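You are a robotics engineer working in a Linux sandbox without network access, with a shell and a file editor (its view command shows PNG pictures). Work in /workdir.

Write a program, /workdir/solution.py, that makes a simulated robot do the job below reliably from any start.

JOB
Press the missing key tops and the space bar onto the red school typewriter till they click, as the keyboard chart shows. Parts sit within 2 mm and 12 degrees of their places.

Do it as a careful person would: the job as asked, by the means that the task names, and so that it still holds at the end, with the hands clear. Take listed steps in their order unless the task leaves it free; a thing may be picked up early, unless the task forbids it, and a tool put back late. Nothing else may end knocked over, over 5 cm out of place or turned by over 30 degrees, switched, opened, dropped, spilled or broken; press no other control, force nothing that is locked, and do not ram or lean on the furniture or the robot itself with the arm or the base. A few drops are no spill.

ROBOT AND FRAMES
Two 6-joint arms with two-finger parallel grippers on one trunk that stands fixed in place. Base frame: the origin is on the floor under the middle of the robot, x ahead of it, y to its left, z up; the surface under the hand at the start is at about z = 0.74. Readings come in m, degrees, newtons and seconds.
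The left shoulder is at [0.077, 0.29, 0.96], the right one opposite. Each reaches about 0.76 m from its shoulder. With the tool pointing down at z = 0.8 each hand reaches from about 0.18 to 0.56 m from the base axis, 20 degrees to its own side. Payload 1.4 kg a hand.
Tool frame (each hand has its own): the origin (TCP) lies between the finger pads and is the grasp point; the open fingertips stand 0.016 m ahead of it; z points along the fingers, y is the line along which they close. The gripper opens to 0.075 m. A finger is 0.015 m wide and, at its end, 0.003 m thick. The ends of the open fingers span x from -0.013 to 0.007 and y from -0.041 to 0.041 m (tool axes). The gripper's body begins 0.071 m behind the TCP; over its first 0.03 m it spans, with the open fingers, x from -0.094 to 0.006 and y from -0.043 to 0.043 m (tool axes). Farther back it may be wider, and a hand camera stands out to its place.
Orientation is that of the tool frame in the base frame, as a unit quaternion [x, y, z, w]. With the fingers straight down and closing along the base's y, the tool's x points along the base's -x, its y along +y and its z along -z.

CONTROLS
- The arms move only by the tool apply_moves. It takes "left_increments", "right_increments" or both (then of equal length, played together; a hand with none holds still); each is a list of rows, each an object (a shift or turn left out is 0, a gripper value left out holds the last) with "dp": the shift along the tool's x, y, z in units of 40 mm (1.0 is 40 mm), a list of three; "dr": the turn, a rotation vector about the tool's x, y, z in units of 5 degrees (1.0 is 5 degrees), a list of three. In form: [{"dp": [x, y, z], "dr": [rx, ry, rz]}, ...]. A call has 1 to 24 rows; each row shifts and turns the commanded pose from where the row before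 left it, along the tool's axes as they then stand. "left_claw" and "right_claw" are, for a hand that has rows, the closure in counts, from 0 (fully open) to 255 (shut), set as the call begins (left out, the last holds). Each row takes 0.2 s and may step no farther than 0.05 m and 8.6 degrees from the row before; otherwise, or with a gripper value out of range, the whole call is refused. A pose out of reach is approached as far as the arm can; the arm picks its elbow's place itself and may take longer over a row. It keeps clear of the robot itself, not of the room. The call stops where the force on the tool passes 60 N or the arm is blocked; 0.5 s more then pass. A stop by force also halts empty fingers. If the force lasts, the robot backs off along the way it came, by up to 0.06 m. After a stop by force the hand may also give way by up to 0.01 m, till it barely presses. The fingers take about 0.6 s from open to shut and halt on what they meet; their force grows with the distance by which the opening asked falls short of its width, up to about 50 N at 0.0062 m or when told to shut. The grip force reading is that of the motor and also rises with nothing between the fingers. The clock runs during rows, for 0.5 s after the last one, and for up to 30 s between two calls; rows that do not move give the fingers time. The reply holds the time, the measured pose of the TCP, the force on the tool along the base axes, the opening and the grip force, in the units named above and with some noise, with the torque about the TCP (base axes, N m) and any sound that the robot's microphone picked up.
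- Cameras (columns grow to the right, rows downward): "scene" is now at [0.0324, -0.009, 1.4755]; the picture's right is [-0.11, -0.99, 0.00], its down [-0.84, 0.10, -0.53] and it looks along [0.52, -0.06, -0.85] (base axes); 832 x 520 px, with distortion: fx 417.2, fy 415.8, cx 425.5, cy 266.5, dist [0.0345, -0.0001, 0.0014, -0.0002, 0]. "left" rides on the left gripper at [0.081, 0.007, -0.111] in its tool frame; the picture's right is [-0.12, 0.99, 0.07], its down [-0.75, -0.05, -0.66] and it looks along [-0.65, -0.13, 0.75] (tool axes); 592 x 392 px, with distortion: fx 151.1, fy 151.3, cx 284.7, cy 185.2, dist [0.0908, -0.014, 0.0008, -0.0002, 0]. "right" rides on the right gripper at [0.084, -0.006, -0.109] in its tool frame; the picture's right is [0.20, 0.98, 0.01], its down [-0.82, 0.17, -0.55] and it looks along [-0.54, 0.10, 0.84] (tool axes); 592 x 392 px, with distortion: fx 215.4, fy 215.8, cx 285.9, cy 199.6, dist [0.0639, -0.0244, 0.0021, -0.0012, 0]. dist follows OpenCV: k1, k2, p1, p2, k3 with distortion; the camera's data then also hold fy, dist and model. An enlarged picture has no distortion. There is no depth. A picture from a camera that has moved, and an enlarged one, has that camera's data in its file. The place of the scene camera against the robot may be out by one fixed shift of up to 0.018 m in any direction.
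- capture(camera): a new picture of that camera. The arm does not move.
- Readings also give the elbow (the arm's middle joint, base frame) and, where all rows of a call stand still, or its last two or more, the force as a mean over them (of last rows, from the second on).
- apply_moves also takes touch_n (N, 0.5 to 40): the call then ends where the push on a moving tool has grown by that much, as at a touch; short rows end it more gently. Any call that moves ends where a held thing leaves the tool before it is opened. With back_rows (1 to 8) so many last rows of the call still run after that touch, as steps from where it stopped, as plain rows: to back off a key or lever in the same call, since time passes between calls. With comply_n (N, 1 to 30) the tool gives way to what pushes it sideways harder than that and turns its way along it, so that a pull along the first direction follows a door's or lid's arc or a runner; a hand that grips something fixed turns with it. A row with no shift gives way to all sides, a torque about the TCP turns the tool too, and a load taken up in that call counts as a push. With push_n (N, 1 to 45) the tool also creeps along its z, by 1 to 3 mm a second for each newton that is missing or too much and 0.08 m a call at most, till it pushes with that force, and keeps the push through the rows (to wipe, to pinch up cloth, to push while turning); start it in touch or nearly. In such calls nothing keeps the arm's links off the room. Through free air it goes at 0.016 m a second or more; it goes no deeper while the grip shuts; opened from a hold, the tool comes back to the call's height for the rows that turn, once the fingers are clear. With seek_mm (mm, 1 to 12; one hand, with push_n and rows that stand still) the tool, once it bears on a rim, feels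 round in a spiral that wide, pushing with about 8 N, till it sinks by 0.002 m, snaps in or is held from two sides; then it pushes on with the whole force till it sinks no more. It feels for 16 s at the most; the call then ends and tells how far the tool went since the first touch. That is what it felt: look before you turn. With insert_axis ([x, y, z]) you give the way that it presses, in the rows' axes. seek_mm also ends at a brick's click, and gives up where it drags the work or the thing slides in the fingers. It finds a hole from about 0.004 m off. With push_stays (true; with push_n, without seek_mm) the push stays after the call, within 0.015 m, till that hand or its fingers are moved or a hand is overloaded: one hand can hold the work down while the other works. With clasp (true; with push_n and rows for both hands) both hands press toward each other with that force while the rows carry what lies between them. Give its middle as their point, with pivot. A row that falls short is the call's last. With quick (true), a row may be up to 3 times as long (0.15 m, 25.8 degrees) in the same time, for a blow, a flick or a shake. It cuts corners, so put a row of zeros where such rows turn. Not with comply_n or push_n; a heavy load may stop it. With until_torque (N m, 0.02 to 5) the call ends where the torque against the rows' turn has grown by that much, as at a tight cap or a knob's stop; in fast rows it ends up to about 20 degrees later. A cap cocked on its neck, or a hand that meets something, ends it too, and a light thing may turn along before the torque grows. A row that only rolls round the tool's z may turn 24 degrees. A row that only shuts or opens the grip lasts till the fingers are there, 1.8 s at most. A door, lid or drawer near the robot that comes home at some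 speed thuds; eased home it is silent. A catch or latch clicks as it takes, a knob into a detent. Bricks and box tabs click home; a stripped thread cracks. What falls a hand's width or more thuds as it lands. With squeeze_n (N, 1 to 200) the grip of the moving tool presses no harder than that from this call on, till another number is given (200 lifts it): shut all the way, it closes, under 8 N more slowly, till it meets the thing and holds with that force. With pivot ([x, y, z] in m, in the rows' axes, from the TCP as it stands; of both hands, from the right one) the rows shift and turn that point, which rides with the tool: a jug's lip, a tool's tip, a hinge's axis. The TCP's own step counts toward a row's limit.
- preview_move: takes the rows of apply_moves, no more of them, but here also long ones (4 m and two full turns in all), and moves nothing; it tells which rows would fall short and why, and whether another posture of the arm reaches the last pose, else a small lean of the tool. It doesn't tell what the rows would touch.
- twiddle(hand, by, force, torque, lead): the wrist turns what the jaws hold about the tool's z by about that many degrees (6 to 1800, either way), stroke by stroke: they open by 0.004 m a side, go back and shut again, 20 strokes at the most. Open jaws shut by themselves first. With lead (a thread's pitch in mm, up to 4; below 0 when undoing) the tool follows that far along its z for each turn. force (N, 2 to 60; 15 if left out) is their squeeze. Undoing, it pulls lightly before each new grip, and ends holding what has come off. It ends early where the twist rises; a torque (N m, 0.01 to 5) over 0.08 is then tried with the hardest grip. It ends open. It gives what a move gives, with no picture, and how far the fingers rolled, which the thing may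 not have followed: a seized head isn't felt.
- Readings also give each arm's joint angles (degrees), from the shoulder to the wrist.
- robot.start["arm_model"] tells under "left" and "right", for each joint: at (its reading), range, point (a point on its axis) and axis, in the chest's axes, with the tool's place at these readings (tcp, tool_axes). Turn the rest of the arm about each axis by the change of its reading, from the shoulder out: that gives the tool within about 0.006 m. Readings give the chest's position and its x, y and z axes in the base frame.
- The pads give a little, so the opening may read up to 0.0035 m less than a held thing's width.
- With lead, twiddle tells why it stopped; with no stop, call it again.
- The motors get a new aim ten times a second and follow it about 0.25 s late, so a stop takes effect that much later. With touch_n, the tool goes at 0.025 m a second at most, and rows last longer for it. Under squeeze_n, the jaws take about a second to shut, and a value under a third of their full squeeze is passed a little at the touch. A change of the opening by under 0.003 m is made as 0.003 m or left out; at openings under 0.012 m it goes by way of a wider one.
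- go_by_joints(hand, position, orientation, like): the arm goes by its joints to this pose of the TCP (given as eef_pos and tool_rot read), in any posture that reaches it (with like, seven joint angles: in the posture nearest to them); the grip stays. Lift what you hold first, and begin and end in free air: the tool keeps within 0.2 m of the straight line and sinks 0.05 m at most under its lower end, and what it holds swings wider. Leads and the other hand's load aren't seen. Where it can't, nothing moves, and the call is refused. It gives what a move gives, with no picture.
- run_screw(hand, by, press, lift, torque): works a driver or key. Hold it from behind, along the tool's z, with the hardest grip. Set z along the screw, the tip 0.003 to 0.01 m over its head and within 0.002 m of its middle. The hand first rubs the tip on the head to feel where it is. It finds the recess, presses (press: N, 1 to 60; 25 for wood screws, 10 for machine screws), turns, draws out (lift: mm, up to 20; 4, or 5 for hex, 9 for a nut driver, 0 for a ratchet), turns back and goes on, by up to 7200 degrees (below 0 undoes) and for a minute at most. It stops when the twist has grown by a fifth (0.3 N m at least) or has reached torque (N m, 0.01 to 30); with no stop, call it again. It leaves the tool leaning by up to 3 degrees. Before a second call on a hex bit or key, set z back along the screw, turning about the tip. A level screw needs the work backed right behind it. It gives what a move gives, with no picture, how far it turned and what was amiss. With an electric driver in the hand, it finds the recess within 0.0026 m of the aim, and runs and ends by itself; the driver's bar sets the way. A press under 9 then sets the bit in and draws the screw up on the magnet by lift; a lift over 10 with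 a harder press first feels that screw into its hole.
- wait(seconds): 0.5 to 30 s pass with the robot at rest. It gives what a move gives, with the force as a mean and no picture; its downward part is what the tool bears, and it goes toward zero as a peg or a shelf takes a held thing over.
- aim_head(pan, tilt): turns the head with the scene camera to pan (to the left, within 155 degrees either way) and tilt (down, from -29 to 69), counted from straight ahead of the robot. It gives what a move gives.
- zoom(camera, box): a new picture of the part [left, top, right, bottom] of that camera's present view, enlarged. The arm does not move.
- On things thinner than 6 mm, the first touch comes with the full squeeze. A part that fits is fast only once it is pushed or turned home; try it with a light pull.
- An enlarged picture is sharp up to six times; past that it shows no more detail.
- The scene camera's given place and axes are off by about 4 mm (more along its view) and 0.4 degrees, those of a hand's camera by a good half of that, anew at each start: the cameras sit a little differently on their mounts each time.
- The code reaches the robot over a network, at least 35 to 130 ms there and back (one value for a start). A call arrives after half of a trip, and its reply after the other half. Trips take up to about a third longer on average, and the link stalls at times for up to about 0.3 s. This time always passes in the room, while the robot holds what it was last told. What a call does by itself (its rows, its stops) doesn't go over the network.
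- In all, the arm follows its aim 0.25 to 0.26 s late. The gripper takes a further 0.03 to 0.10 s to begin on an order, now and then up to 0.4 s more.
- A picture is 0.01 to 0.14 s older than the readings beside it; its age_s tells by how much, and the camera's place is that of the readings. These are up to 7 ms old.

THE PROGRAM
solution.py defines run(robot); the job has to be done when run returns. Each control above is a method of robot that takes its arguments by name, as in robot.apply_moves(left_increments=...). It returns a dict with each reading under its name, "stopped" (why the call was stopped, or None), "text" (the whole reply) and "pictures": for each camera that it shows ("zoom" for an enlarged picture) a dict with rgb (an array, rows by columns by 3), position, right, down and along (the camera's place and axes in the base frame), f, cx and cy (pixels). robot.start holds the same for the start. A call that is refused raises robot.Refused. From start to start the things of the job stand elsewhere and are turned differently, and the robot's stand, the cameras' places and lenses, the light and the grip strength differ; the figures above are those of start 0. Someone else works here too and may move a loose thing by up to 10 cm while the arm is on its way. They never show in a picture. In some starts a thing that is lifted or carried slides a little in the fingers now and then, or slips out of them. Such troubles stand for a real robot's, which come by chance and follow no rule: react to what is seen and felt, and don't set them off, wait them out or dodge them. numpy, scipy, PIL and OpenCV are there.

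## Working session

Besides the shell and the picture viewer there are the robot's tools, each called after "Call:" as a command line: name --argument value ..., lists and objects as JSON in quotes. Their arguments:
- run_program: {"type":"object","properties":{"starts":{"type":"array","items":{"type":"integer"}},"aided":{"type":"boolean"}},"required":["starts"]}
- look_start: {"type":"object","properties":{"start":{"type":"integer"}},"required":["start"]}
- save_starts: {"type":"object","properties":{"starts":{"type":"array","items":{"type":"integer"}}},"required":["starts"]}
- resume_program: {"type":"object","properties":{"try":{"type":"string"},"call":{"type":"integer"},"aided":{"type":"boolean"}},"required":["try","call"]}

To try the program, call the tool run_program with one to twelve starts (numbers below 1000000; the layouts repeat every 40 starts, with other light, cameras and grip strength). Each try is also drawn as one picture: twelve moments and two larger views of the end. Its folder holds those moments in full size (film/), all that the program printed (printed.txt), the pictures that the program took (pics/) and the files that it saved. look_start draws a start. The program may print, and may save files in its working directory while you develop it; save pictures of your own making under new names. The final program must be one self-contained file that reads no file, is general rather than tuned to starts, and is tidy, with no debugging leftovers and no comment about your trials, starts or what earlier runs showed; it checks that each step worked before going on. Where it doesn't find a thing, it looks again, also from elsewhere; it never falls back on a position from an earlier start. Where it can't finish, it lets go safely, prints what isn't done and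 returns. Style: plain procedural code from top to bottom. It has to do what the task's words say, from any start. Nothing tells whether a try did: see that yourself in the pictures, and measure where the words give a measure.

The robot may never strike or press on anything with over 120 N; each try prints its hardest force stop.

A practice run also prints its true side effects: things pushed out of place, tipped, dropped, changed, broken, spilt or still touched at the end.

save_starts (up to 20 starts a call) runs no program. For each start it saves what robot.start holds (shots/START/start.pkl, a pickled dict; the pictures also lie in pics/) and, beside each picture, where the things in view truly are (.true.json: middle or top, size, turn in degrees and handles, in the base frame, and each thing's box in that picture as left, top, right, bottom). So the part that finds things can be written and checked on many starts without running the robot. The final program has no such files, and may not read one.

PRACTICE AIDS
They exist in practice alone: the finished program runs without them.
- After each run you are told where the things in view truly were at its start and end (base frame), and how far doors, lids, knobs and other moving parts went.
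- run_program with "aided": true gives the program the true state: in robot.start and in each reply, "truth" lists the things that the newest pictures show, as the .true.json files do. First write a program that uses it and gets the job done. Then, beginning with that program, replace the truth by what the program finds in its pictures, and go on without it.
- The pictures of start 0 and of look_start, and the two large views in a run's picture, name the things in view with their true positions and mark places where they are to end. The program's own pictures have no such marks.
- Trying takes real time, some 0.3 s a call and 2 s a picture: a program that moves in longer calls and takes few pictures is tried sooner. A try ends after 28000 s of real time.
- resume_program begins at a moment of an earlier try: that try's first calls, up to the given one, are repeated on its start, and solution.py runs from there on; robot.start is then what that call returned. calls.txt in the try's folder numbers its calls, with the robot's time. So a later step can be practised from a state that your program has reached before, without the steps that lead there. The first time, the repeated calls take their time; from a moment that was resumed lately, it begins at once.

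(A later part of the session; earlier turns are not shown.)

```bash
cd /workdir; wc -l dev/p*.py; cat dev/p0.py; cat dev/p1.py
```

```text
  138 dev/p0.py
  199 dev/p1.py
  129 dev/p2.py
  202 dev/p3.py
   53 dev/p4.py
  150 dev/p5.py
   51 dev/p9.py
  922 total
"""Fit the missing key tops and the space bar to the school typewriter.

The hand cameras locate the keyboard and the racks by their lettering, and every approach is
corrected from those pictures. Lengths are in millimetres, angles in degrees, poses are 4 x 4.
A thing's own frame has x to the right, y to its back and z up. A part's frame lies in its top face.
"""
from functools import lru_cache
from itertools import product
from types import SimpleNamespace

import cv2
import numpy as np
from numpy.linalg import inv, norm
from scipy.ndimage import minimum_filter
from scipy.optimize import linear_sum_assignment
from scipy.spatial.transform import Rotation
import pickle, time  #D
np.set_printoptions(suppress=True, linewidth=200, precision=2)  #D

HANDS = {"left": 1, "right": -1}

# Outlines of the lettering, in tenths of a millimetre from the middle of a key.
@GLYPHS
GLYPHS["fingertips"] = "-12,0 12,0 21,13 35,100 -35,100 -21,13"
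GLYPH_FIELDS = {"SHIFT": (7.0, 2.8), "fingertips": (8.0, 5.0)}

# Rows of the keyboard: legends, x of the first key, pitch, y, z.
FITTED_ROWS = [
    (list("234567890"), -77.7, 18.49, -48.75, 66.4),
    (list("QWERTYUIOP") + ["half"], -87.1, 18.39, -67.8, 57.45),
    ([";", "cent"], 83.1, 17.95, -86.35, 48.5),
    ([",", "/"], 55.5, 36.75, -105.25, 39.5),
]
MISSING_ROWS = [
    (["space bar"], 8.0, 0.0, -124.6, 37.0),
    (["SHIFT"], 111.05, 0.0, -106.2, 39.5),
    (list("MNBVCXZ"), 36.95, -18.49, -105.05, 39.5),
    (["SHIFT"], -94.1, 0.0, -106.2, 39.5),
    (list("LKJHGFDSA"), 65.0, -18.13, -86.35, 48.5),
]
COLOURS = {"2QAZ0P": (205, 140, 138), "3WSX9OL": (195, 170, 62), "4EDC8IK": (105, 155, 98),
           "5RFV6TGB7YHNUJM": (110, 150, 185)}
IVORY, RED = (205, 200, 180), (150, 65, 60)
KEY_SIZE = (14.3, 13.0, 10.0)
PART_SIZES = {"SHIFT": (16.6, 14.0, 10.0), "space bar": (124.6, 15.0, 11.0)}

# Boxes round the typewriter: left, right, front, back, top.
TYPEWRITER_BOXES = [
    (-125, 140, -150, -75, 50),
    (-130, 145, -75, -35, 70),
    (-130, 145, -35, 55, 110),
    (-165, 175, 55, 148, 150),
    (-182, -140, 15, 55, 150),
]

# The racks: pegs, label, and the board's half width, front, top, bottom and back without and with the bar.
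PEGS = [(47.3 * column, 41.4 * row, 0.0) for row in (1, 0, -1) for column in (-1, 0, 1)]
BAR_PEGS = (0.0, 82.9, 1.0)
LABEL = list(zip("KEYTOPS", (-20.53, -13.82, -7.49, 0.83, 7.47, 14.48, 20.86)))
LABEL_Y, LABEL_Z, LABEL_SIZE = -69.0, -15.25, 0.88
BOARD_SIDE, BOARD_FRONT, BOARD_TOP, BOARD_BOTTOM = 78.4, -76.4, -15.6, -23.55
BOARD_BACKS = (70.4, 99.6)

# The corner of the fingertips that faces the camera, in the tool frame.
FINGERTIP = (6.5, 0.0, 16.0)
# Points on the gripper's body, wrist and camera that have to stay off the typewriter.
HAND_POINTS = np.array(list(product((6, -45, -90), (-65, -30, 0, 30, 65), (-68,)))
                       + list(product((-10, -80), (-35, 35), (-130, -190)))
                       + list(product((65, 100), (-20, 20), (-95, -125))), float)

# How far from their expected places marks are sought, pass by pass.
FAR, NEAR = (25, 8, 2.5), (8, 2.5)


class Setback(Exception):
    """A step did not work out."""


# ---------------------------------------------------------------- geometry

def shift(x=0.0, y=0.0, z=0.0):
    pose = np.eye(4)
    pose[:3, 3] = x, y, z
    return pose


def turn(x=0.0, y=0.0, z=0.0):
    pose = np.eye(4)
    pose[:3, :3] = cv2.Rodrigues(np.radians([x, y, z]))[0]
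    return pose


def scaled(factor):
    return np.diag([factor, factor, factor, 1.0])


def rigid(pose):
    return pose @ scaled(1 / norm(pose[:3, 0]))


def turn_of(pose):
    return Rotation.from_matrix(pose[:3, :3]).as_rotvec(degrees=True)


def yaw_of(pose):
    return np.degrees(np.arctan2(-pose[0, 1], pose[1, 1]))


def attitude(heading, lean):
    """The tool with its fingers down, leaning so that they point toward the heading. Also takes arrays."""
    angles = np.stack(np.broadcast_arrays(heading, 180 - np.asarray(lean)), axis=-1)
    poses = np.tile(np.eye(4), (angles.size // 2, 1, 1))
    poses[:, :3, :3] = Rotation.from_euler("ZY", angles.reshape(-1, 2), degrees=True).as_matrix()
    return poses.reshape(*angles.shape[:-1], 4, 4)


def apply(matrix, points):
    return np.asarray(points, float) @ matrix[:3, :3].T + matrix[:3, 3]


def project(matrix, points):
    rays = apply(matrix, points)
    return rays[..., :2] / np.maximum(rays[..., 2:], 1e-3)


def unit(vectors):
    return vectors / norm(vectors, axis=-1, keepdims=True)


def dot(first, second):
    return (first * second).sum(axis=-1)


def carried(poses, points):
    """Where points of the hand are, for any array of tool poses."""
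    return points @ np.swapaxes(poses[..., :3, :3], -1, -2) + poses[..., None, :3, 3]


# ---------------------------------------------------------------- measuring in pictures

def chroma(rgb):
    rgb = np.float32(rgb)
    return rgb @ np.float32([[1, 0.5], [-1, 0.5], [0, -1]]) / (rgb.sum(axis=-1, keepdims=True) + 30)


def colour_of(name):
    return next((colour for legends, colour in COLOURS.items() if name in legends), IVORY)


def make_view(picture, eye):
    """Prepare a picture taken from the camera pose eye. White glare does not show in its colour layer."""
    rgb = picture["rgb"].astype(np.float32)
    red, green, blue = cv2.split(rgb)
    lens = np.array([[picture["f"], 0, picture["cx"]], [0, picture["f"], picture["cy"]], [0, 0, 1]])
    colour = cv2.max(cv2.max(red, green), blue) - 0.9 * cv2.min(cv2.min(red, green), blue)
    return SimpleNamespace(eye=eye[:3, 3], matrix=lens @ inv(eye)[:3], focal=picture["f"], rgb=rgb,
                           grey=green, colour=colour, warmth=(red - blue) / (red + blue + 10))


def inside(view, pixels):
    rows, columns = view.grey.shape
    return ((pixels > 0) & (pixels < [columns - 1, rows - 1])).all(axis=-1)


def rectify(layer, matrix, columns, rows, step):
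    """Resample the plane z = 0 of a frame, so many steps to either side of its origin."""
    grid = np.array([[step, 0, -columns * step], [0, step, -rows * step], [0, 0, 1]])
    return cv2.warpPerspective(layer, matrix[:, [0, 1, 3]] @ grid, (2 * columns + 1, 2 * rows + 1),
                               flags=cv2.INTER_LINEAR | cv2.WARP_INVERSE_MAP, borderMode=cv2.BORDER_REPLICATE)


@lru_cache(maxsize=None)
def template(letters, field, step, size=1.0):
    """Draw letters, given as (glyph, x), dark on a light field."""
    fine = 7
    shape = 2 * np.round(np.array(field) / step).astype(int) + 1
    sheet = np.full(shape[::-1] * fine, 255, np.uint8)
    for glyph, x in letters:
        rings = [np.array([corner.split(",") for corner in ring.split()], float) for ring in GLYPHS[glyph].split("|")]
        rings = [(ring * size / 10 + [x, 0]) * fine / step + (shape * fine - 1) / 2 for ring in rings]
        cv2.fillPoly(sheet, [np.round(ring).astype(np.int32) for ring in rings], 0)
    sheet = cv2.resize(sheet.astype(np.float32), None, fx=1 / fine, fy=1 / fine, interpolation=cv2.INTER_AREA)
    return cv2.GaussianBlur(sheet, (0, 0), 0.6)


def match_glyph(view, pose, glyph, radius):
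    """Seek a glyph near its expected pose. Returns the correlation and its offset in its own plane."""
    step = 0.5 if radius > 5 else 0.25
    field = GLYPH_FIELDS.get(glyph, (4.6, 4.6))
    matrix, spare = view.matrix @ pose, int(radius / step)
    best = 0.0, np.zeros(3)
    if matrix[2, 3] < 20:
        return best
    around = project(matrix, np.dstack([*np.mgrid[-4:5, -4:5][::-1] * step, np.zeros((9, 9))]))
    blur = np.exp(-((around - around[4, 4]) ** 2).sum(axis=2) / 1.3)
    wanted = cv2.filter2D(template(((glyph, 0),), field, step), -1, blur / blur.sum(), borderType=cv2.BORDER_REPLICATE)
    for layer in (view.grey, view.colour):
        patch = rectify(layer, matrix, wanted.shape[1] // 2 + spare, wanted.shape[0] // 2 + spare, step)
        scores = cv2.matchTemplate(patch - patch.mean(), wanted, cv2.TM_CCOEFF_NORMED)
        _, score, _, (x, y) = cv2.minMaxLoc(scores)
        if score > best[0] + 0.03 and 0 < x < 2 * spare and 0 < y < 2 * spare:
            fractions = [(a - c) / min(2 * (a - 2 * b + c), -1e-9)
                         for a, b, c in (scores[y, x - 1:x + 2], scores[y - 1:y + 2, x])]
            offset = np.append((np.array([x, y]) + fractions - spare) * step, 0)
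            corners = offset + [(u * field[0], v * field[1], 0) for u, v in product((-1, 1), repeat=2)]
            if inside(view, project(matrix, corners)).all():
                best = score, offset
    return best


def glyph_clues(view, pose, marks, radius):
    """A clue is a point of a model, the pixel where it shows, and the directions in which that counts."""
    clues = []
    for glyph, place in marks:
        score, offset = match_glyph(view, pose @ place, glyph, radius)
        if score > 0.72:
            clues.append((place[:3, 3], project(view.matrix @ pose @ place, offset), np.eye(2)))
    return clues


def outline_clues(view, pose, corners, layer, contrast, radius, spacing):
    """Clues along the silhouette of a convex body, which is brighter in the layer than what is round it."""
    matrix = view.matrix @ pose
    pixels = project(matrix, corners)
    hull = cv2.convexHull(pixels.astype(np.float32), returnPoints=False).ravel()
    smooth = cv2.GaussianBlur(layer, (0, 0), 1.2)
    clues = []
    for a, b in zip(hull, np.roll(hull, -1)):
        count = int(round(norm(corners[b] - corners[a]) / spacing))
        if count == 0 or min(apply(matrix, corners[[a, b]])[:, 2]) < 5:
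            continue
        along = unit(pixels[b] - pixels[a])
        outward = np.array([along[1], -along[0]])
        for share in (np.arange(count) + 0.5) / count:
            point = corners[a] + share * (corners[b] - corners[a])
            span = int(min(radius * view.focal / apply(matrix, point)[2], 60)) + 3
            line = project(matrix, point) + np.outer(np.arange(-span, span + 1), outward)
            line = line[inside(view, line)]
            if len(line) < span + 4:
                continue
            band = (line + np.outer([-2, 0, 2], along)[:, None]).astype(np.float32)
            profile = cv2.remap(smooth, band, None, cv2.INTER_LINEAR, borderMode=cv2.BORDER_REPLICATE).mean(axis=0)
            fall = profile[:-4] - profile[4:]
            k = int(fall.argmax())
            if fall[k] > contrast and 0 < k < len(fall) - 1:
                fraction = (fall[k - 1] - fall[k + 1]) / min(2 * (fall[k - 1] - 2 * fall[k] + fall[k + 1]), -1e-9)
                clues.append((point, line[k + 2] + fraction * outward, 0.5 * np.outer(outward, outward)))
    return clues


def fit_pose(view, pose, clues, centre, tolerances, leeway=(30, 30, 30, 6, 6, 6)):
    """Fit a pose to clues, of which some are false.

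    Returns the pose, which clues agree with it, and how uncertain the model's point centre remains.
    """
    if not clues:
        return pose, np.zeros(0, bool), np.inf
    points, pixels, senses = (np.array(column) for column in zip(*clues))
    prior = np.diag((0.3 / np.array(leeway)) ** 2)
    total = np.zeros(6)
    for tolerance in np.repeat(tolerances, 3):
        matrix = view.matrix @ pose
        shown = project(matrix, points)
        errors = (senses @ (shown - pixels)[..., None])[..., 0]
        slopes = senses @ (matrix[:2, :3] - shown[..., None] * matrix[2, :3]) / apply(matrix, points)[:, 2:, None]
        slopes = np.concatenate([slopes, np.radians(np.cross((points - centre)[:, None], slopes))], axis=2)
        weights = 1 / (1 + (norm(errors, axis=1) / tolerance) ** 2) ** 2
        normal = np.einsum("n,nij,nik->jk", weights, slopes, slopes) + prior * tolerance ** 2
        change = -np.linalg.solve(normal, np.einsum("n,nij,ni->j", weights, slopes, errors)
                                  + prior @ total * tolerance ** 2)
        total += change
        pose = pose @ shift(*(centre + change[:3])) @ turn(*change[3:]) @ shift(*-centre)
    return pose, weights > 0.25, 0.15 * np.sqrt(np.trace(inv(normal)[:3, :3]))


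def board_corners(back):
    return np.array(list(product((-BOARD_SIDE, BOARD_SIDE), (BOARD_FRONT, back), (BOARD_TOP, BOARD_BOTTOM))))


def locate(view, pose, marks, centre, radii, back=None, back_hidden=False):
    """Refine the pose of the keyboard, or of a rack whose board ends at back. None if it isn't there."""
    for radius in radii:
        clues = glyph_clues(view, pose, marks, radius)
        glyphs = len(clues)
        if back:
            edges = outline_clues(view, pose, board_corners(back), view.warmth, 0.1, radius, 7)
            clues += [clue for clue in edges if clue[0][1] < 60 or not back_hidden]
        pose, agree, doubt = fit_pose(view, pose, clues, centre, np.geomspace(1.5 * radius, max(0.7, radius / 8), 4))
    locate.info = (int(agree[:glyphs].sum()), glyphs, int(agree[glyphs:].sum()), len(agree) - glyphs, round(float(doubt), 2))  #D
    enough = agree[:glyphs].sum() + agree[glyphs:].sum() / 5 >= 7
    return pose if enough and agree.mean() > 0.55 and doubt < 1.5 and pose[2, 2] > 0.95 * norm(pose[:3, 2]) else None


def spot(view, layer, wanted, plane, step, extent):
    """Search a level plane for a pattern that is turned any way. Returns the best correlation and its pose."""
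    count = int(extent / step)
    layer = cv2.GaussianBlur(layer, (0, 0), 0.4 * step * view.focal / norm(plane[:3, 3] - view.eye))
    found = []
    for yaw in np.arange(0, 360, 250 / wanted.shape[1]):
        patch = rectify(layer, view.matrix @ plane @ turn(z=yaw), count, count, step)
        patch[::2, ::2] += layer.std() / 4
        _, score, _, corner = cv2.minMaxLoc(cv2.matchTemplate(patch, wanted, cv2.TM_CCOEFF_NORMED))
        x, y = (np.array(corner) + np.array(wanted.shape[1::-1]) // 2 - count) * step
        found.append((score, plane @ turn(z=yaw) @ shift(x, y)))
    return max(found, key=lambda item: item[0])


def spot_keyboard(view, aim, size):
    """A first guess of the keyboard's pose, from the colours of its two full rows and the housing behind them."""
    middle, step = np.array([-4, -53, 58]), 3
    sheet = np.full((17, 61, 3), RED)
    for legends, x, pitch, y, _ in FITTED_ROWS[:2]:
        for i, name in enumerate(legends[:10]):
            column, row = np.round(([x + pitch * i, y] - middle[:2]) / step).astype(int) + [30, 8]
            sheet[max(row - 3, 0):row + 4, max(column - 3, 0):] = colour_of(name)
    score, pose = spot(view, chroma(view.rgb), chroma(sheet), shift(*aim[:2], 800) @ scaled(size), step, 270)
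    spot.score = score  #D
    return pose @ shift(*-middle) if score > 0.62 else None


def spot_rack(view, aim, size):
    """A first guess of a rack's pose, from its label."""
    wanted = template(tuple(LABEL), (31, 4.5), 1.0, LABEL_SIZE)
    score, pose = spot(view, view.grey, wanted, shift(*aim[:2], 752) @ scaled(size), 1.0, 170)
    spot.score = score  #D
    return pose @ shift(0, -LABEL_Y, -LABEL_Z) if score > 0.58 else None


def keyboard_marks():
    return [(glyph, shift(x + pitch * i, y, z))
            for legends, x, pitch, y, z in FITTED_ROWS for i, glyph in enumerate(legends)]


def label_marks():
    return [(glyph, shift(x, LABEL_Y, LABEL_Z) @ scaled(LABEL_SIZE)) for glyph, x in LABEL]
```

```bash
cd /workdir; cat dev/p2.py; cat dev/p3.py
```

```text
# ---------------------------------------------------------------- moving the arms

def tool_pose(job, hand):
    pose = shift(*1000 * np.array(job.now[hand + "_eef_pos"]))
    pose[:3, :3] = Rotation.from_quat(job.now[hand + "_tool_rot"]).as_matrix()
    return pose


def opening(job, hand):
    return 1000 * job.now[hand + "_width"]


def shoulder_of(hand):
    return np.array([60.0, 300.0 * HANDS[hand], 960.0])


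def reach_margin(hand, poses):
    """Roughly how many millimetres tool poses lie inside what the arm can do."""
    across, fingers = poses[..., :3, 0], poses[..., :3, 2]
    wrist = poses[..., :3, 3] - 166 * fingers - 45 * across - shoulder_of(hand)
    outward = unit(wrist * [1, 1, 0])
    normal = np.cross([0, 0, 1], outward)
    link = unit(fingers - normal * dot(fingers, normal)[..., None])
    radius, height = dot(wrist - 74 * link, outward) - 20, (wrist - 74 * link)[..., 2]
    upper, lower, span = 264.0, 252.3, np.hypot(radius, height)
    bend = np.arccos(np.clip((span ** 2 - upper ** 2 - lower ** 2) / (2 * upper * lower), -1, 1))
    shoulder = np.arctan2(radius, height) - np.arctan2(lower * np.sin(bend), upper + lower * np.cos(bend))
    pitch = np.degrees(np.arctan2(dot(link, outward), link[..., 2]) % (2 * np.pi) - shoulder - bend) - 13.8
    level = np.cross(normal, link)
    roll = np.degrees(np.arctan2(dot(np.cross(level, across), fingers), dot(level, across)))
    x, y, z = np.moveaxis(carried(poses, HAND_POINTS), -1, 0)
    off_trunk = np.max([x - 160, abs(y) - 420, z - 880], axis=0).min(axis=-1)
    return np.min([upper + lower - span, span - 170, 2 * (88 - abs(pitch)), 2 * (118 - abs(roll)), 2 * off_trunk], axis=0)


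def clearance(job, hand, poses, points=HAND_POINTS):
    """How far points of the hand stay from the typewriter."""
    if job.keyboard is None:
        return np.full(poses.shape[:-2], np.inf)
    x, y, z = np.moveaxis(carried(inv(frame_of(job, job.keyboard, hand)) @ poses, points), -1, 0)
    return np.min([np.max([left - x, x - right, front - y, y - back, z - top], axis=0).min(axis=-1)
                   for left, right, front, back, top in TYPEWRITER_BOXES], axis=0)


def play(job, hand, rows, width=None, **options):
    if width is not None:
        options[hand + "_claw"] = int(np.clip(round(255 * (1 - width / 75)), 0, 255))
    for first in range(0, len(rows), 24):
        job.now = job.robot.apply_moves(**{hand + "_increments": rows[first:first + 24]}, **options)
        job.sounds.append(str(job.now.get("heard") or ""))
        extra = {k: v for k, v in job.now.items() if not k.startswith(("left_", "right_", "chest", "head", "stopped in", "stops so")) and k not in ("text", "pictures", "truth", "clock") and v is not None and "joints allow" not in k}  #D
        extra and note(job, "  !", str(extra).replace("the commanded pose is now the measured one", "").replace("the force on the tool changed by as much as was asked; the commanded pose now lies on the row's line, as far along as the tool got", "touch").replace("approached as far as the arm can", "")[:300])  #D
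        if job.now["stopped"] or "out of reach" in job.now["text"]:
            break


def follow(job, hand, poses, width=None, **options):
    rows = []
    for before, after in zip([tool_pose(job, hand)] + poses, poses):
        step = inv(before) @ after
        rows.append({"dp": (step[:3, 3] / 40).tolist(), "dr": (turn_of(step) / 5).tolist()})
    play(job, hand, rows, width, **options)


def line(start, goal, stride):
    way, twist = goal[:3, 3] - start[:3, 3], turn_of(inv(start) @ goal)
    count = int(max(norm(way) / stride, norm(twist) / 8)) + 1
    return [shift(*way * i / count) @ start @ turn(*twist * i / count) for i in range(1, count + 1)]


def move(job, hand, goal, stride=10, width=None, **options):
    follow(job, hand, line(tool_pose(job, hand), goal, stride), width, **options)


def plan_way(job, hand, start, goal):
    """Poses along the straight way, raised, drawn in and leaned wherever the typewriter or the arm's reach ask for it."""
    ends = np.array([[*pose[:3, 3], yaw_of(pose), np.degrees(np.arctan2(-pose[2, 0], -pose[2, 2]))]
                     for pose in (start, goal)])
    way = ends[1] - ends[0]
    shares = np.pad(np.linspace(0, 1, int(max(norm(way[:3]) / 30, norm(way[3:]) / 6)) + 2), 7, mode="edge")
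    straight = ends[0] + np.outer(shares, way)
    rise, pull, lean = np.mgrid[0:200:20, 0:140:20, -10:25:5]
    inward = unit((shoulder_of(hand) - straight[:, :3]) * [1, 1, 0])
    span = 65 if job.parts[0].on == hand else 12
    tips = np.array([(span * np.cos(angle) * side, 0, 22 + span * np.sin(angle) * side)
                     for side, angle in product((-1, -0.5, 0, 0.5, 1), -np.radians(ends[:, 4]))])
    lowest = min(start[2, 3], goal[2, 3], 810)
    layers, totals = [], [np.where((rise == 0) & (pull == 0) & (lean == 0), 0, np.inf)]
    for (*place, heading, leaning), back, share in zip(straight, inward, shares):
        poses = attitude(heading, leaning + lean)
        poses[..., :3, 3] = place + pull[..., None] * back + rise[..., None] * [0, 0, 1]
        from_ends = np.minimum(*(norm(poses[..., :2, 3] - end[:2], axis=-1) + abs(heading - end[3]) for end in ends))
        room = clearance(job, hand, poses, np.vstack([HAND_POINTS, tips]))
        lacks = [3 * (12 - reach_margin(hand, poses)), np.minimum(20 + from_ends / 3, 40) - room,
                 lowest + np.minimum(from_ends / 3, 15) - poses[..., 2, 3]]
        cost = (np.maximum(lacks, 0) ** 2).sum(axis=0) + (rise + pull + 4 * abs(lean)) / 4
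        layers.append(poses)
        totals.append(cost + minimum_filter(totals[-1], 3))
    slants = [turn_of(inv(attitude(*end[3:])) @ pose) for end, pose in zip(ends, (start, goal))]
    way, chosen = [goal], totals[0]
    for poses, total, share in zip(layers[::-1], totals[::-1], shares[::-1]):
        best = np.unravel_index((total + minimum_filter(chosen, 3)).argmin(), total.shape)
        chosen = np.full(total.shape, np.inf)
        chosen[best] = 0
        way.append(poses[best] @ turn(*(1 - share) * slants[0] + share * slants[1]))
    return [start] + way[::-1]


def travel(job, hand, goal, width=None):
    """Go through the air, turning the hand by way of straight ahead."""
    way = plan_way(job, hand, tool_pose(job, hand), goal)
    follow(job, hand, [pose for before, after in zip(way, way[1:]) if not np.allclose(before, after)
                       for pose in line(before, after, 45)], width)
    if job.now["stopped"] or norm(tool_pose(job, hand)[:3, 3] - goal[:3, 3]) > 40:
        raise Setback("the hand did not get there")


def park(job, hand):
    goal = shift(280, 430 * HANDS[hand], 990) @ attitude(25 * HANDS[hand], 12)
    if norm(goal[:3, 3] - tool_pose(job, hand)[:3, 3]) > 40:
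        travel(job, hand, goal)


def make_room(job, hand):
    for other in HANDS:
        if other != hand:
            park(job, other)


# ---------------------------------------------------------------- finding the things

def note(job, *words):  #D
    job.log.write("%6.1f %s\n" % (job.now["clock"], " ".join(str(np.round(w, 2)) if isinstance(w, (float, np.ndarray)) else str(w) for w in words))); job.log.flush()  #D
def snap(job, hand, point, sharpness):
    """An enlarged picture of a point, with so many pixels to the millimetre there."""
    lens = job.robot.start["pictures"][hand]
    eye = tool_pose(job, hand) @ job.mounts[hand]
    x, y, depth = apply(inv(eye), point)
    depth = max(depth, 40)
    whole = np.array(lens["rgb"].shape[1::-1])
    half = whole / 2 / np.clip(sharpness * depth / lens["f"], 1.1, 6)
    middle = np.clip(np.array([x, y]) / depth * lens["f"] + [lens["cx"], lens["cy"]], half, whole - half)
    box = np.round([*(middle - half), *(middle + half)]).astype(int).tolist()
    reply = job.robot.zoom(camera=hand, box=box)
    job.sounds.append(str(reply.get("heard") or ""))
    job.shots += 1; job.truth = reply.get("truth"); pickle.dump(dict(n=job.shots, hand=hand, eye=eye, tool=tool_pose(job, hand), size=job.size, truth=job.truth), job.dump); job.dump.flush()  #D
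    reply.get("heard") and note(job, "  ! heard", reply["heard"])  #D
    return make_view(reply["pictures"]["zoom"], eye)


def frame_of(job, thing, hand):
    """The pose of a thing, scaled to its size. Each arm reads its own pose a little off, so each has its own."""
    return thing.seen.get(hand, thing.level) @ scaled(job.size)


def remember(thing, hand, pose):
    pose = rigid(pose)
    if hand in thing.seen and norm(pose[:3, 3] - thing.seen[hand][:3, 3]) > 25:
        thing.seen.clear()
    thing.seen[hand] = pose
    thing.level = shift(*apply(pose, thing.middle)) @ turn(z=yaw_of(pose)) @ shift(*-thing.middle)


def parts_on(job, thing):
    return [part for part in job.parts if part.on is thing]


def locate_thing(job, view, thing, pose, centre, radii):
    parts = parts_on(job, thing)
    marks = thing.marks + [(part.name, part.place) for part in parts if part.name in GLYPHS]
    hidden = thing.unread or any(part.name == "space bar" for part in parts)
    return locate(view, pose, marks, centre, radii, thing.back, hidden)


def look(job, hand, thing, centre=None, radii=FAR):
    """Measure a thing's pose anew, most exactly at the point centre of it. Returns the view, or None."""
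    centre = thing.middle if centre is None else centre
    pose = frame_of(job, thing, hand)
    view = snap(job, hand, apply(pose, 0.6 * centre + 0.4 * thing.middle), thing.sharpness)
    pose = locate_thing(job, view, thing, pose, centre, radii)
    if pose is None and radii is NEAR:
        pose = locate_thing(job, view, thing, frame_of(job, thing, hand), centre, FAR)
    pickle.dump(dict(n=job.shots, prior=frame_of(job, thing, hand), pose=pose, centre=centre, back=thing.back, parts=[(p.name, p.place) for p in parts_on(job, thing)]), job.dump)  #D
    job.info = ("#%d" % job.shots, locate.info, None if pose is None else (apply(inv(frame_of(job, thing, hand)) @ pose, centre) - centre).round(1).tolist())  #D
    if pose is None:
        note(job, "  LOST", *job.info)  #D
        return None
    remember(thing, hand, pose)
    return view


def new_keyboard():
    return SimpleNamespace(spot=spot_keyboard, marks=keyboard_marks(), middle=np.array([5.0, -65.0, 57.0]),
                           back=None, unread=False, sharpness=3.0, seen={}, level=None)


def new_rack():
    return SimpleNamespace(spot=spot_rack, marks=label_marks(), middle=np.array([0.0, -10.0, -8.0]),
                           back=BOARD_BACKS[0], unread=True, sharpness=2.1, seen={}, level=None)


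def recognise(job, hand, view, aim, thing):
    """Search a view round the point aim for a thing, and confirm it by a closer look."""
    pose = thing.spot(view, aim, job.size)
    note(job, "spot #%d" % job.shots, thing.spot.__name__, spot.score)  #D
    if pose is not None:
        pose = locate_thing(job, snap(job, hand, apply(pose, thing.middle), 2.1), thing, pose, thing.middle, FAR)
    if pose is not None:
        remember(thing, hand, pose)
        note(job, "found #%d" % job.shots, locate.info, thing.level[:3, 3], yaw_of(thing.level))  #D
    return pose is not None


def part_corners(part):
    """Points on the hull of a part, whose corners and top edges are rounded."""
    length, depth, height = part.size
    angles = np.radians([0, 30, 60, 90])
    return np.array([(u * (length / 2 - 5 + radius * np.cos(angle)), v * (depth / 2 - 5 + radius * np.sin(angle)), z)
                     for radius, z in ((5, 0.4 - height), (5, -0.8), (4, 0.2))
                     for u, v, angle in product((-1, 1), (-1, 1), angles)])


def overlook(job, hand, thing):
    """Look at a thing from well above, where the fingers hide nothing of it."""
    middle = apply(frame_of(job, thing, hand), thing.middle)
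    bearing = np.degrees(np.arctan2(*(middle - shoulder_of(hand))[1::-1]))
    swing, lean = np.mgrid[-45:46:15, 0:50:5].reshape(2, -1)
    poses = shift(*middle) @ attitude(bearing + swing, lean) @ shift(-21, 0, -190)
    facing = np.cos(np.radians(bearing + swing - yaw_of(thing.level) - 90))
    merit = np.minimum(reach_margin(hand, poses), 30) + np.minimum(clearance(job, hand, poses), 60) + 5 * facing - lean / 5
    make_room(job, hand)
    travel(job, hand, poses[merit.argmax()])
    view = look(job, hand, thing)
    if view is None and recognise(job, hand, snap(job, hand, middle, 1.4), middle, thing):
        view = look(job, hand, thing)
    if view is None:
        raise Setback("lost from sight")
    note(job, " overlook", hand, swing[merit.argmax()], lean[merit.argmax()], *job.info)  #D
    return view


def read_rack(job, hand, rack):
    """Read which part sits on which peg, and which way round."""
    view = overlook(job, hand, rack)
    pose = frame_of(job, rack, hand)
    keys = [part for part in job.parts if part.name in GLYPHS and (part.on is None or part.on is rack)]
    keys.sort(key=lambda part: HANDS[hand] * part.seat[0, 3])
    scores = np.array([[[match_glyph(view, pose @ shift(*peg) @ turn(z=yaw), part.name, 4)[0] - yaw / 3000 - i / 1e4
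                         for yaw in (0, 180)] for peg in PEGS] for i, part in enumerate(keys)])
    for i, k in zip(*linear_sum_assignment(-np.maximum(scores.max(axis=2), 0.7))):
        if scores[i, k].max() > 0.8:
            keys[i].on, keys[i].place = rack, shift(*PEGS[k]) @ turn(z=180 * scores[i, k].argmax())
        scores[i, k].max() < 0.88 and note(job, "  peg", k, keys[i].name, scores[i, k])  #D
    edges = outline_clues(view, pose, board_corners(BOARD_BACKS[1]), view.warmth, 0.1, 1.5, 4)
    note(job, "  bar", sum(78 < clue[0][1] for clue in edges))  #D
    if sum(78 < clue[0][1] for clue in edges) >= 4:
        rack.back = BOARD_BACKS[1]
        job.parts[0].on, job.parts[0].place = rack, shift(*BAR_PEGS)
    rack.unread = False


def nearer_hand(thing):
    return min(HANDS, key=lambda hand: norm(thing.level[:3, 3] - shoulder_of(hand)))


def survey(job):
    """Look over the table from above, from more and more places, till the keyboard and both racks are found."""
    outlooks = [(320, 260, -10, 2), (420, 150, -25, 12), (300, 400, 25, 5), (520, 80, -25, 20), (200, 470, 60, 0)]
    for (x, y, heading, lean), hand in product(outlooks, HANDS):
        side = HANDS[hand]
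        make_room(job, hand)
        travel(job, hand, shift(x, side * y, 985) @ attitude(side * heading, lean), width=0)
        for ahead, aside in ((10, 40), (170, 50), (170, -200), (310, -170), (20, -190), (-80, 30)):
            aim = apply(shift(x, side * y, 770) @ turn(z=side * heading), (ahead, side * aside, 0))
            wants_rack = len(job.racks) < 2 and all(norm(rack.level[:3, 3] - aim) > 320 for rack in job.racks)
            wants_keyboard = job.keyboard is None and (abs(aim[1]) < 200 or x != outlooks[0][0])
            if not (wants_rack or wants_keyboard):
                continue
            view = snap(job, hand, aim, 1.7)
            keyboard, rack = new_keyboard(), new_rack()
            if wants_keyboard and recognise(job, hand, view, aim, keyboard):
                job.keyboard = keyboard
            if wants_rack and recognise(job, hand, view, aim, rack):
                if all(norm(rack.level[:3, 3] - other.level[:3, 3]) > 140 for other in job.racks):
                    job.racks.append(rack)
            if job.keyboard and len(job.racks) == 2:
                return


def calibrate(job, hand):
    """Learn where the fingertips are as the camera sees things: sight them, then touch a rack's board with them."""
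    rack = max(job.racks, key=lambda rack: HANDS[hand] * rack.level[1, 3])
    stances = product([np.array([x, y, BOARD_TOP]) for y in (15, -25) for x in (-23.6, 23.6)],
                      [attitude(90, lean) @ shift(*-np.array(FINGERTIP)) for lean in (15, 25, 8)])
    lane, tips = max(stances, key=lambda stance: ease(job, hand, rack, shift(*stance[0]), stance[1], 75))
    sight = shift(*FINGERTIP) @ turn(y=90) @ turn(z=-90)
    read_rack(job, hand, rack)
    sightings = []
    for height in (75, 40, 12):
        approach(job, hand, rack, shift(*lane), tips, height, width=0)
        pose = tool_pose(job, hand) @ sight
        sightings.append(match_glyph(snap(job, hand, pose[:3, 3], 8), pose, "fingertips", 12))
        note(job, "sight #%d" % job.shots, *sightings[-1])  #D
    score, offset = max(sightings, key=lambda sighting: sighting[0])
    if score < 0.8:
        raise Setback("the fingertips were not seen")
    ray, offset = unit(FINGERTIP - job.mounts[hand][:3, 3]), sight[:3, :3] @ offset
    job.mounts[hand] = shift(*ray * (ray @ offset) - offset) @ job.mounts[hand]
    move(job, hand, shift(z=-30) @ tool_pose(job, hand), 2, touch_n=3)
    move(job, hand, shift(z=-2) @ tool_pose(job, hand))
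    if look(job, hand, rack, lane) is None:
        raise Setback("the rack was lost from sight")
    camera = inv(frame_of(job, rack, hand)) @ tool_pose(job, hand) @ job.mounts[hand]
    ray = apply(inv(job.mounts[hand]), FINGERTIP)
    ratio = (camera[2, 3] - BOARD_TOP) / (camera[2, 3] - apply(camera, ray)[2])
    note(job, "touch", "%.4f" % ratio, "size %.4f" % (job.size / ratio), job.now[hand + "_force"], *job.info)  #D
    job.mounts[hand] = job.mounts[hand] @ shift(*ray * (1 - ratio))
    move(job, hand, shift(z=60) @ tool_pose(job, hand), 20)
    overlook(job, hand, job.keyboard)
    return ratio


def calibrate_both(job):
    """What both cameras misjudge alike is the size of the things."""
    ratio = np.mean([calibrate(job, hand) for hand in HANDS])
    job.size /= ratio
    for hand, mount in job.mounts.items():
        job.mounts[hand] = mount @ shift(*apply(inv(mount), FINGERTIP) * (1 - 1 / ratio))
    note(job, "size %.4f" % job.size)  #D
```

```bash
cd /workdir; cat dev/p4.py; cat dev/p5.py; cat dev/p9.py
```

```text
# ---------------------------------------------------------------- choosing hands and grips

def grip_pose(quarter, lean, depth=4.3):
    """The tool in the frame of a part that it holds by the top, across its width or, at quarter +-90, its depth."""
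    ahead = np.interp(lean, (0, 25), (-5, -2))
    return turn(z=90 + quarter) @ shift(ahead, 0, -depth) @ attitude(0, lean) @ shift(*-np.array(FINGERTIP))


def grips_for(part):
    """(cost, grip). From the front the hand has to lean, for its fingers to clear the row of keys behind."""
    grips = [(8 + abs(lean - 10) / 3, grip_pose(quarter, lean)) for quarter in (90, -90) for lean in range(0, 36, 5)]
    if part.name != "space bar":
        grips += [(abs(lean - 28) / 2, grip_pose(0, lean)) for lean in range(24, 41, 4)]
    return grips


def ease(job, hand, thing, place, grips, height=30):
    """How much room the arm has to work at a place, and so high above it, with a grip or an array of them."""
    poses = rigid(frame_of(job, thing, hand) @ place) @ grips
    margins = [reach_margin(hand, poses), reach_margin(hand, shift(z=height) @ poses), 8 + 3 * clearance(job, hand, poses)]
    return np.minimum(np.min(margins, axis=0), 35)


def best_carry(job, part, source, targets):
    """The easiest way to carry a part with one hand from source to one of the targets, each (thing, place)."""
    costs, grips = (np.array(column) for column in zip(*grips_for(part)))
    carries = []
    for hand, target in product(HANDS, targets):
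        room = np.minimum(ease(job, hand, *source, grips), ease(job, hand, *target, grips))
        merit = room - costs * np.clip(room / 20, 0, 1)
        best = merit.argmax()
        carries.append(SimpleNamespace(room=room[best], merit=merit[best], hand=hand, grip=grips[best], target=target))
    return max(carries, key=lambda carry: carry.merit)


def seats_of(job, part):
    return [(job.keyboard, part.seat @ turn(z=yaw)) for yaw in ((0, 180) if part.name == "space bar" else (0,))]


def plan_carry(job, part):
    """Straight to the part's seat if one hand can do that, else to a bare stem from where the other hand can go on."""
    source, seats = (part.on, part.place), seats_of(job, part)
    plans = [best_carry(job, part, source, seats)]
    if plans[0].room < 10 and part.name != "space bar":
        for other in job.parts[1:]:
            if other is not part and other.on is not job.keyboard:
                first = best_carry(job, part, source, seats_of(job, other))
                second = best_carry(job, part, first.target, seats)
                first.room, first.merit = min(first.room, second.room), min(first.merit, second.merit) - 5
                plans.append(first)
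    return max(plans, key=lambda plan: plan.merit)


# ---------------------------------------------------------------- picking and pressing

def above(job, hand, thing, place, grip, height):
    return rigid(frame_of(job, thing, hand) @ place) @ shift(z=height) @ grip


def deviation(job, hand, thing, place, grip):
    """The pose, relative to a place, of a part held with this grip."""
    return inv(rigid(frame_of(job, thing, hand) @ place)) @ tool_pose(job, hand) @ inv(grip)


def lift(job, hand, thing, height, stride=7, **options):
    move(job, hand, shift(*height * unit(frame_of(job, thing, hand)[:3, 2])) @ tool_pose(job, hand), stride, **options)


def approach(job, hand, thing, place, grip, height, width=None):
    """Travel to a height above a place on a thing, and look at it from there."""
    for attempt in range(4):
        travel(job, hand, above(job, hand, thing, place, grip, height), width)
        view = look(job, hand, thing, place[:3, 3])
        view and note(job, " approach", height, *job.info)  #D
        if view is None:
            overlook(job, hand, thing)
        elif norm(deviation(job, hand, thing, place, grip)[:2, 3]) < 25:
            return view
    raise Setback("lost from sight")


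def look_closely(job, hand, thing, place):
    view = look(job, hand, thing, place[:3, 3], NEAR)
    if view is None:
        raise Setback("lost from sight")
    return view


def align(job, hand, thing, place, grip, height, tolerance, width=None):
    """Correct by looking till a part held with this grip would be straight above a place.

    Each correction comes in from the same side, so that the joints' friction and play stay the same.
    """
    for attempt in range(8):
        goal = above(job, hand, thing, place, grip, height)
        aside = unit(np.cross([0, 0, 1], goal[:3, 3] - shoulder_of(hand)))
        detour = shift(*2.5 * aside + [0, 0, 5]) @ goal
        if job.mode == 0: move(job, hand, goal, 10, width)  #D
        if job.mode == 2: detour = detour @ turn(0.8, 0, 0.8)  #D
        job.mode and follow(job, hand, line(tool_pose(job, hand), detour, 10) + [detour] + line(detour, goal, 3), width)
        view = look_closely(job, hand, thing, place)
        off = shift(z=-height) @ deviation(job, hand, thing, place, grip)
        note(job, " align", height, off[:3, 3], turn_of(off), *job.info, "m%d a%d" % (job.mode, attempt))  #D
        if (abs(np.append(off[:3, 3], turn_of(off))) < np.array(tolerance) * (1 + attempt / 8)).all():
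            return view
    raise Setback("the hand could not be brought to its place")


def width_in(job, part, grip):
    return job.size * abs(grip[:2, 1]) @ part.size[:2]


def pick(job, hand, part, grip):
    """Take a part from where it sits. Returns the tool's pose in the part's frame."""
    thing, place, width = part.on, part.place, width_in(job, part, grip)
    view = approach(job, hand, thing, place, grip, 35, width + 11)
    if part.name in GLYPHS:
        score, offset = match_glyph(view, frame_of(job, thing, hand) @ place, part.name, 4)
        note(job, " on peg", score, offset)  #D
        if score < 0.62:
            part.on = None
            raise Setback("it is no longer in its place")
    align(job, hand, thing, place, grip, 9, (2.5, 2.5, 3, 3, 3, 3))
    align(job, hand, thing, place, grip, 0, (0.8, 0.8, 0.6, 2, 2, 2))
    play(job, hand, [{}] * 6, 0, squeeze_n=6)
    if abs(opening(job, hand) - width) > 1.2 or look(job, hand, thing, place[:3, 3], NEAR) is None:
        note(job, " opening", opening(job, hand))  #D
        play(job, hand, [{}] * 4, width + 11)
        raise Setback("the fingers did not close on it")
    part.on = hand
    held = inv(tool_pose(job, hand)) @ rigid(frame_of(job, thing, hand) @ place)
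    note(job, " gripped", opening(job, hand), width, job.now[hand + "_grip_force"], held[:3, 3], turn_of(held @ grip), *job.info)  #D
    squared = turn(y=turn_of(held @ grip)[1]) @ inv(grip)
    squared[:3, 3] = held[:3, 3] * [1, 0, 1]
    lift(job, hand, thing, 35, 5, width=0, squeeze_n=12 if part.name in GLYPHS else 20)
    return inv(squared)


def check_hold(job, hand, part, grip):
    pose = tool_pose(job, hand) @ inv(grip) @ scaled(job.size)
    view = snap(job, hand, pose[:3, 3], 8 if part.name in GLYPHS else 3)
    pickle.dump(dict(n=job.shots, held=pose, name=part.name), job.dump)  #D
    note(job, " held #%d" % job.shots, opening(job, hand), job.now[hand + "_grip_force"], *(match_glyph(view, pose, part.name, 5) if part.name in GLYPHS else ()))  #D
    if opening(job, hand) < width_in(job, part, grip) - 2.2:
        part.on = None
        raise Setback("it slipped from the fingers")


def set_down(job, hand, part, grip, thing, place):
    """Lower a held part till its stem is in the socket, and let it go there.

    The camera cannot tell how the part has shifted along the line of sight, so that is where the hand feels for the stem.
    """
    tolerance = (0.7, 0.7, 1.2, 2, 2, 2) if part.name in GLYPHS else (0.7, 0.7, 1.2, 2, 0.7, 0.5)
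    approach(job, hand, thing, place, grip, 45)
    align(job, hand, thing, place, grip, 16, (2.5, 2.5, 3, 3, 3, 3))
    sight = unit((grip @ job.mounts[hand])[:3, 3])
    for slide in (0, 0, 1.6, -1.6, 3.2, -3.2):
        trial = shift(*slide * sight) @ grip
        align(job, hand, thing, place, trial, 8, tolerance)
        check_hold(job, hand, part, grip)
        for _ in range(3):
            move(job, hand, above(job, hand, thing, place, trial, 2.8), 2)
            look_closely(job, hand, thing, place)
            off = deviation(job, hand, thing, place, trial)
            note(job, " lower", slide, off[:3, 3], turn_of(off), job.now[hand + "_force"], *job.info)  #D
            if off[2, 3] < 3.9:
                play(job, hand, [{}] * 4, opening(job, hand) + 4.5)
                note(job, " released", job.now[hand + "_force"], opening(job, hand), job.now[hand + "_grip_force"])  #D
                part.on, part.place = thing, place @ shift(z=0.6 * (thing is job.keyboard))
                lift(job, hand, thing, 22, 4)
                return
        lift(job, hand, thing, 9)
    raise Setback("its socket did not find the stem")


def press_home(job, hand, part, grip):
    """Press a part that sits on its stem with the shut fingertips till it clicks."""
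    keyboard = job.keyboard
    tips = shift(z=-apply(grip, FINGERTIP)[2]) @ grip
    view = look_closely(job, hand, keyboard, part.place)
    if part.name in GLYPHS:
        score, offset = match_glyph(view, frame_of(job, keyboard, hand) @ part.place, part.name, 4)
        note(job, " sits #%d" % job.shots, score, offset)  #D
        if score < 0.62:
            part.on = None
            raise Setback("it fell off its stem")
    for force in (18, 28, 38):
        align(job, hand, keyboard, part.place, tips, 5, (1.5, 1.5, 2.5, 4, 4, 4), width=0)
        job.sounds.clear()
        down = -unit(frame_of(job, keyboard, hand)[:3, 2]) @ tool_pose(job, hand)[:3, :3]
        play(job, hand, [{"dp": (down / 20).tolist()}] * 22, touch_n=force)
        look(job, hand, keyboard, part.place[:3, 3], NEAR); off = deviation(job, hand, keyboard, part.place, tips)  #D
        note(job, " pushed", off[:3, 3], turn_of(off), job.now[hand + "_force"], force, *job.info)  #D
        lift(job, hand, keyboard, 30 + force / 2, 10)
        part.clicked = "snap" in "".join(job.sounds).split("pop")[-1]
        if part.clicked:
            part.place = part.place @ shift(z=-0.6)
            break
    view = look(job, hand, keyboard, part.place[:3, 3], NEAR)  #D
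    note(job, " SEATED", part.name.split()[-1], part.clicked, *(match_glyph(view, frame_of(job, keyboard, hand) @ part.place, part.name, 5) if part.name in GLYPHS and view else (1,)), *job.info)  #D


# ---------------------------------------------------------------- the job

def begin(robot):
    parts = [SimpleNamespace(name=name, size=PART_SIZES.get(name, KEY_SIZE), seat=shift(x + pitch * i, y, z),
                             on=None, place=None, clicked=False)
             for names, x, pitch, y, z in MISSING_ROWS for i, name in enumerate(names)]
    job = SimpleNamespace(robot=robot, now=robot.start, parts=parts, keyboard=None, racks=[], size=0.97,
                          mounts={}, calibrated=[], sounds=[])
    job.log = open("log.txt", "w"); job.dump = open("dump.pkl", "wb"); job.shots = 0  #D
    for hand in HANDS:
        picture = robot.start["pictures"][hand]
        eye = shift(*1000 * np.array(picture["position"]))
        axes = np.transpose([picture["right"], picture["down"], picture["along"]])
        eye[:3, :3] = Rotation.from_matrix(axes).as_matrix()
        job.mounts[hand] = inv(tool_pose(job, hand)) @ eye
    return job


def run(robot):
    cv2.setNumThreads(1)
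    job = begin(robot)
    job.mode = 0  #D
    survey(job)
    calibrate_both(job)
    for part in job.parts:
        job.mode = (job.mode + 1) % 3  #D
        for _ in range(2):
            if part.on is None or part.clicked or (part.on is job.keyboard and norm(part.place[:2, 3] - part.seat[:2, 3]) < 1):
                continue
            carry = plan_carry(job, part)
            note(job, "PART", part.name, carry.hand, carry.room, yaw_of(carry.grip) - 90, np.degrees(np.arcsin(-carry.grip[2, 0])), carry.target[1][:2, 3], time.process_time())  #D
            if carry.room < 3:
                break
            try:
                make_room(job, carry.hand)
                source = part.on, part.place
                grip = pick(job, carry.hand, part, carry.grip)
                set_down(job, carry.hand, part, grip, *carry.target)
                if norm(part.place[:2, 3] - part.seat[:2, 3]) < 1:
                    press_home(job, carry.hand, part, carry.grip)
            except Setback as setback:
                note(job, "SETBACK", setback)  #D
                move(job, carry.hand, shift(z=30) @ tool_pose(job, carry.hand))
                if part.on == carry.hand:
                    try:
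                        set_down(job, carry.hand, part, grip, *source)
                    except Setback:
                        return
    for hand in HANDS:
        park(job, hand)
    print("not done:", [part.name for part in job.parts if not part.clicked])
```

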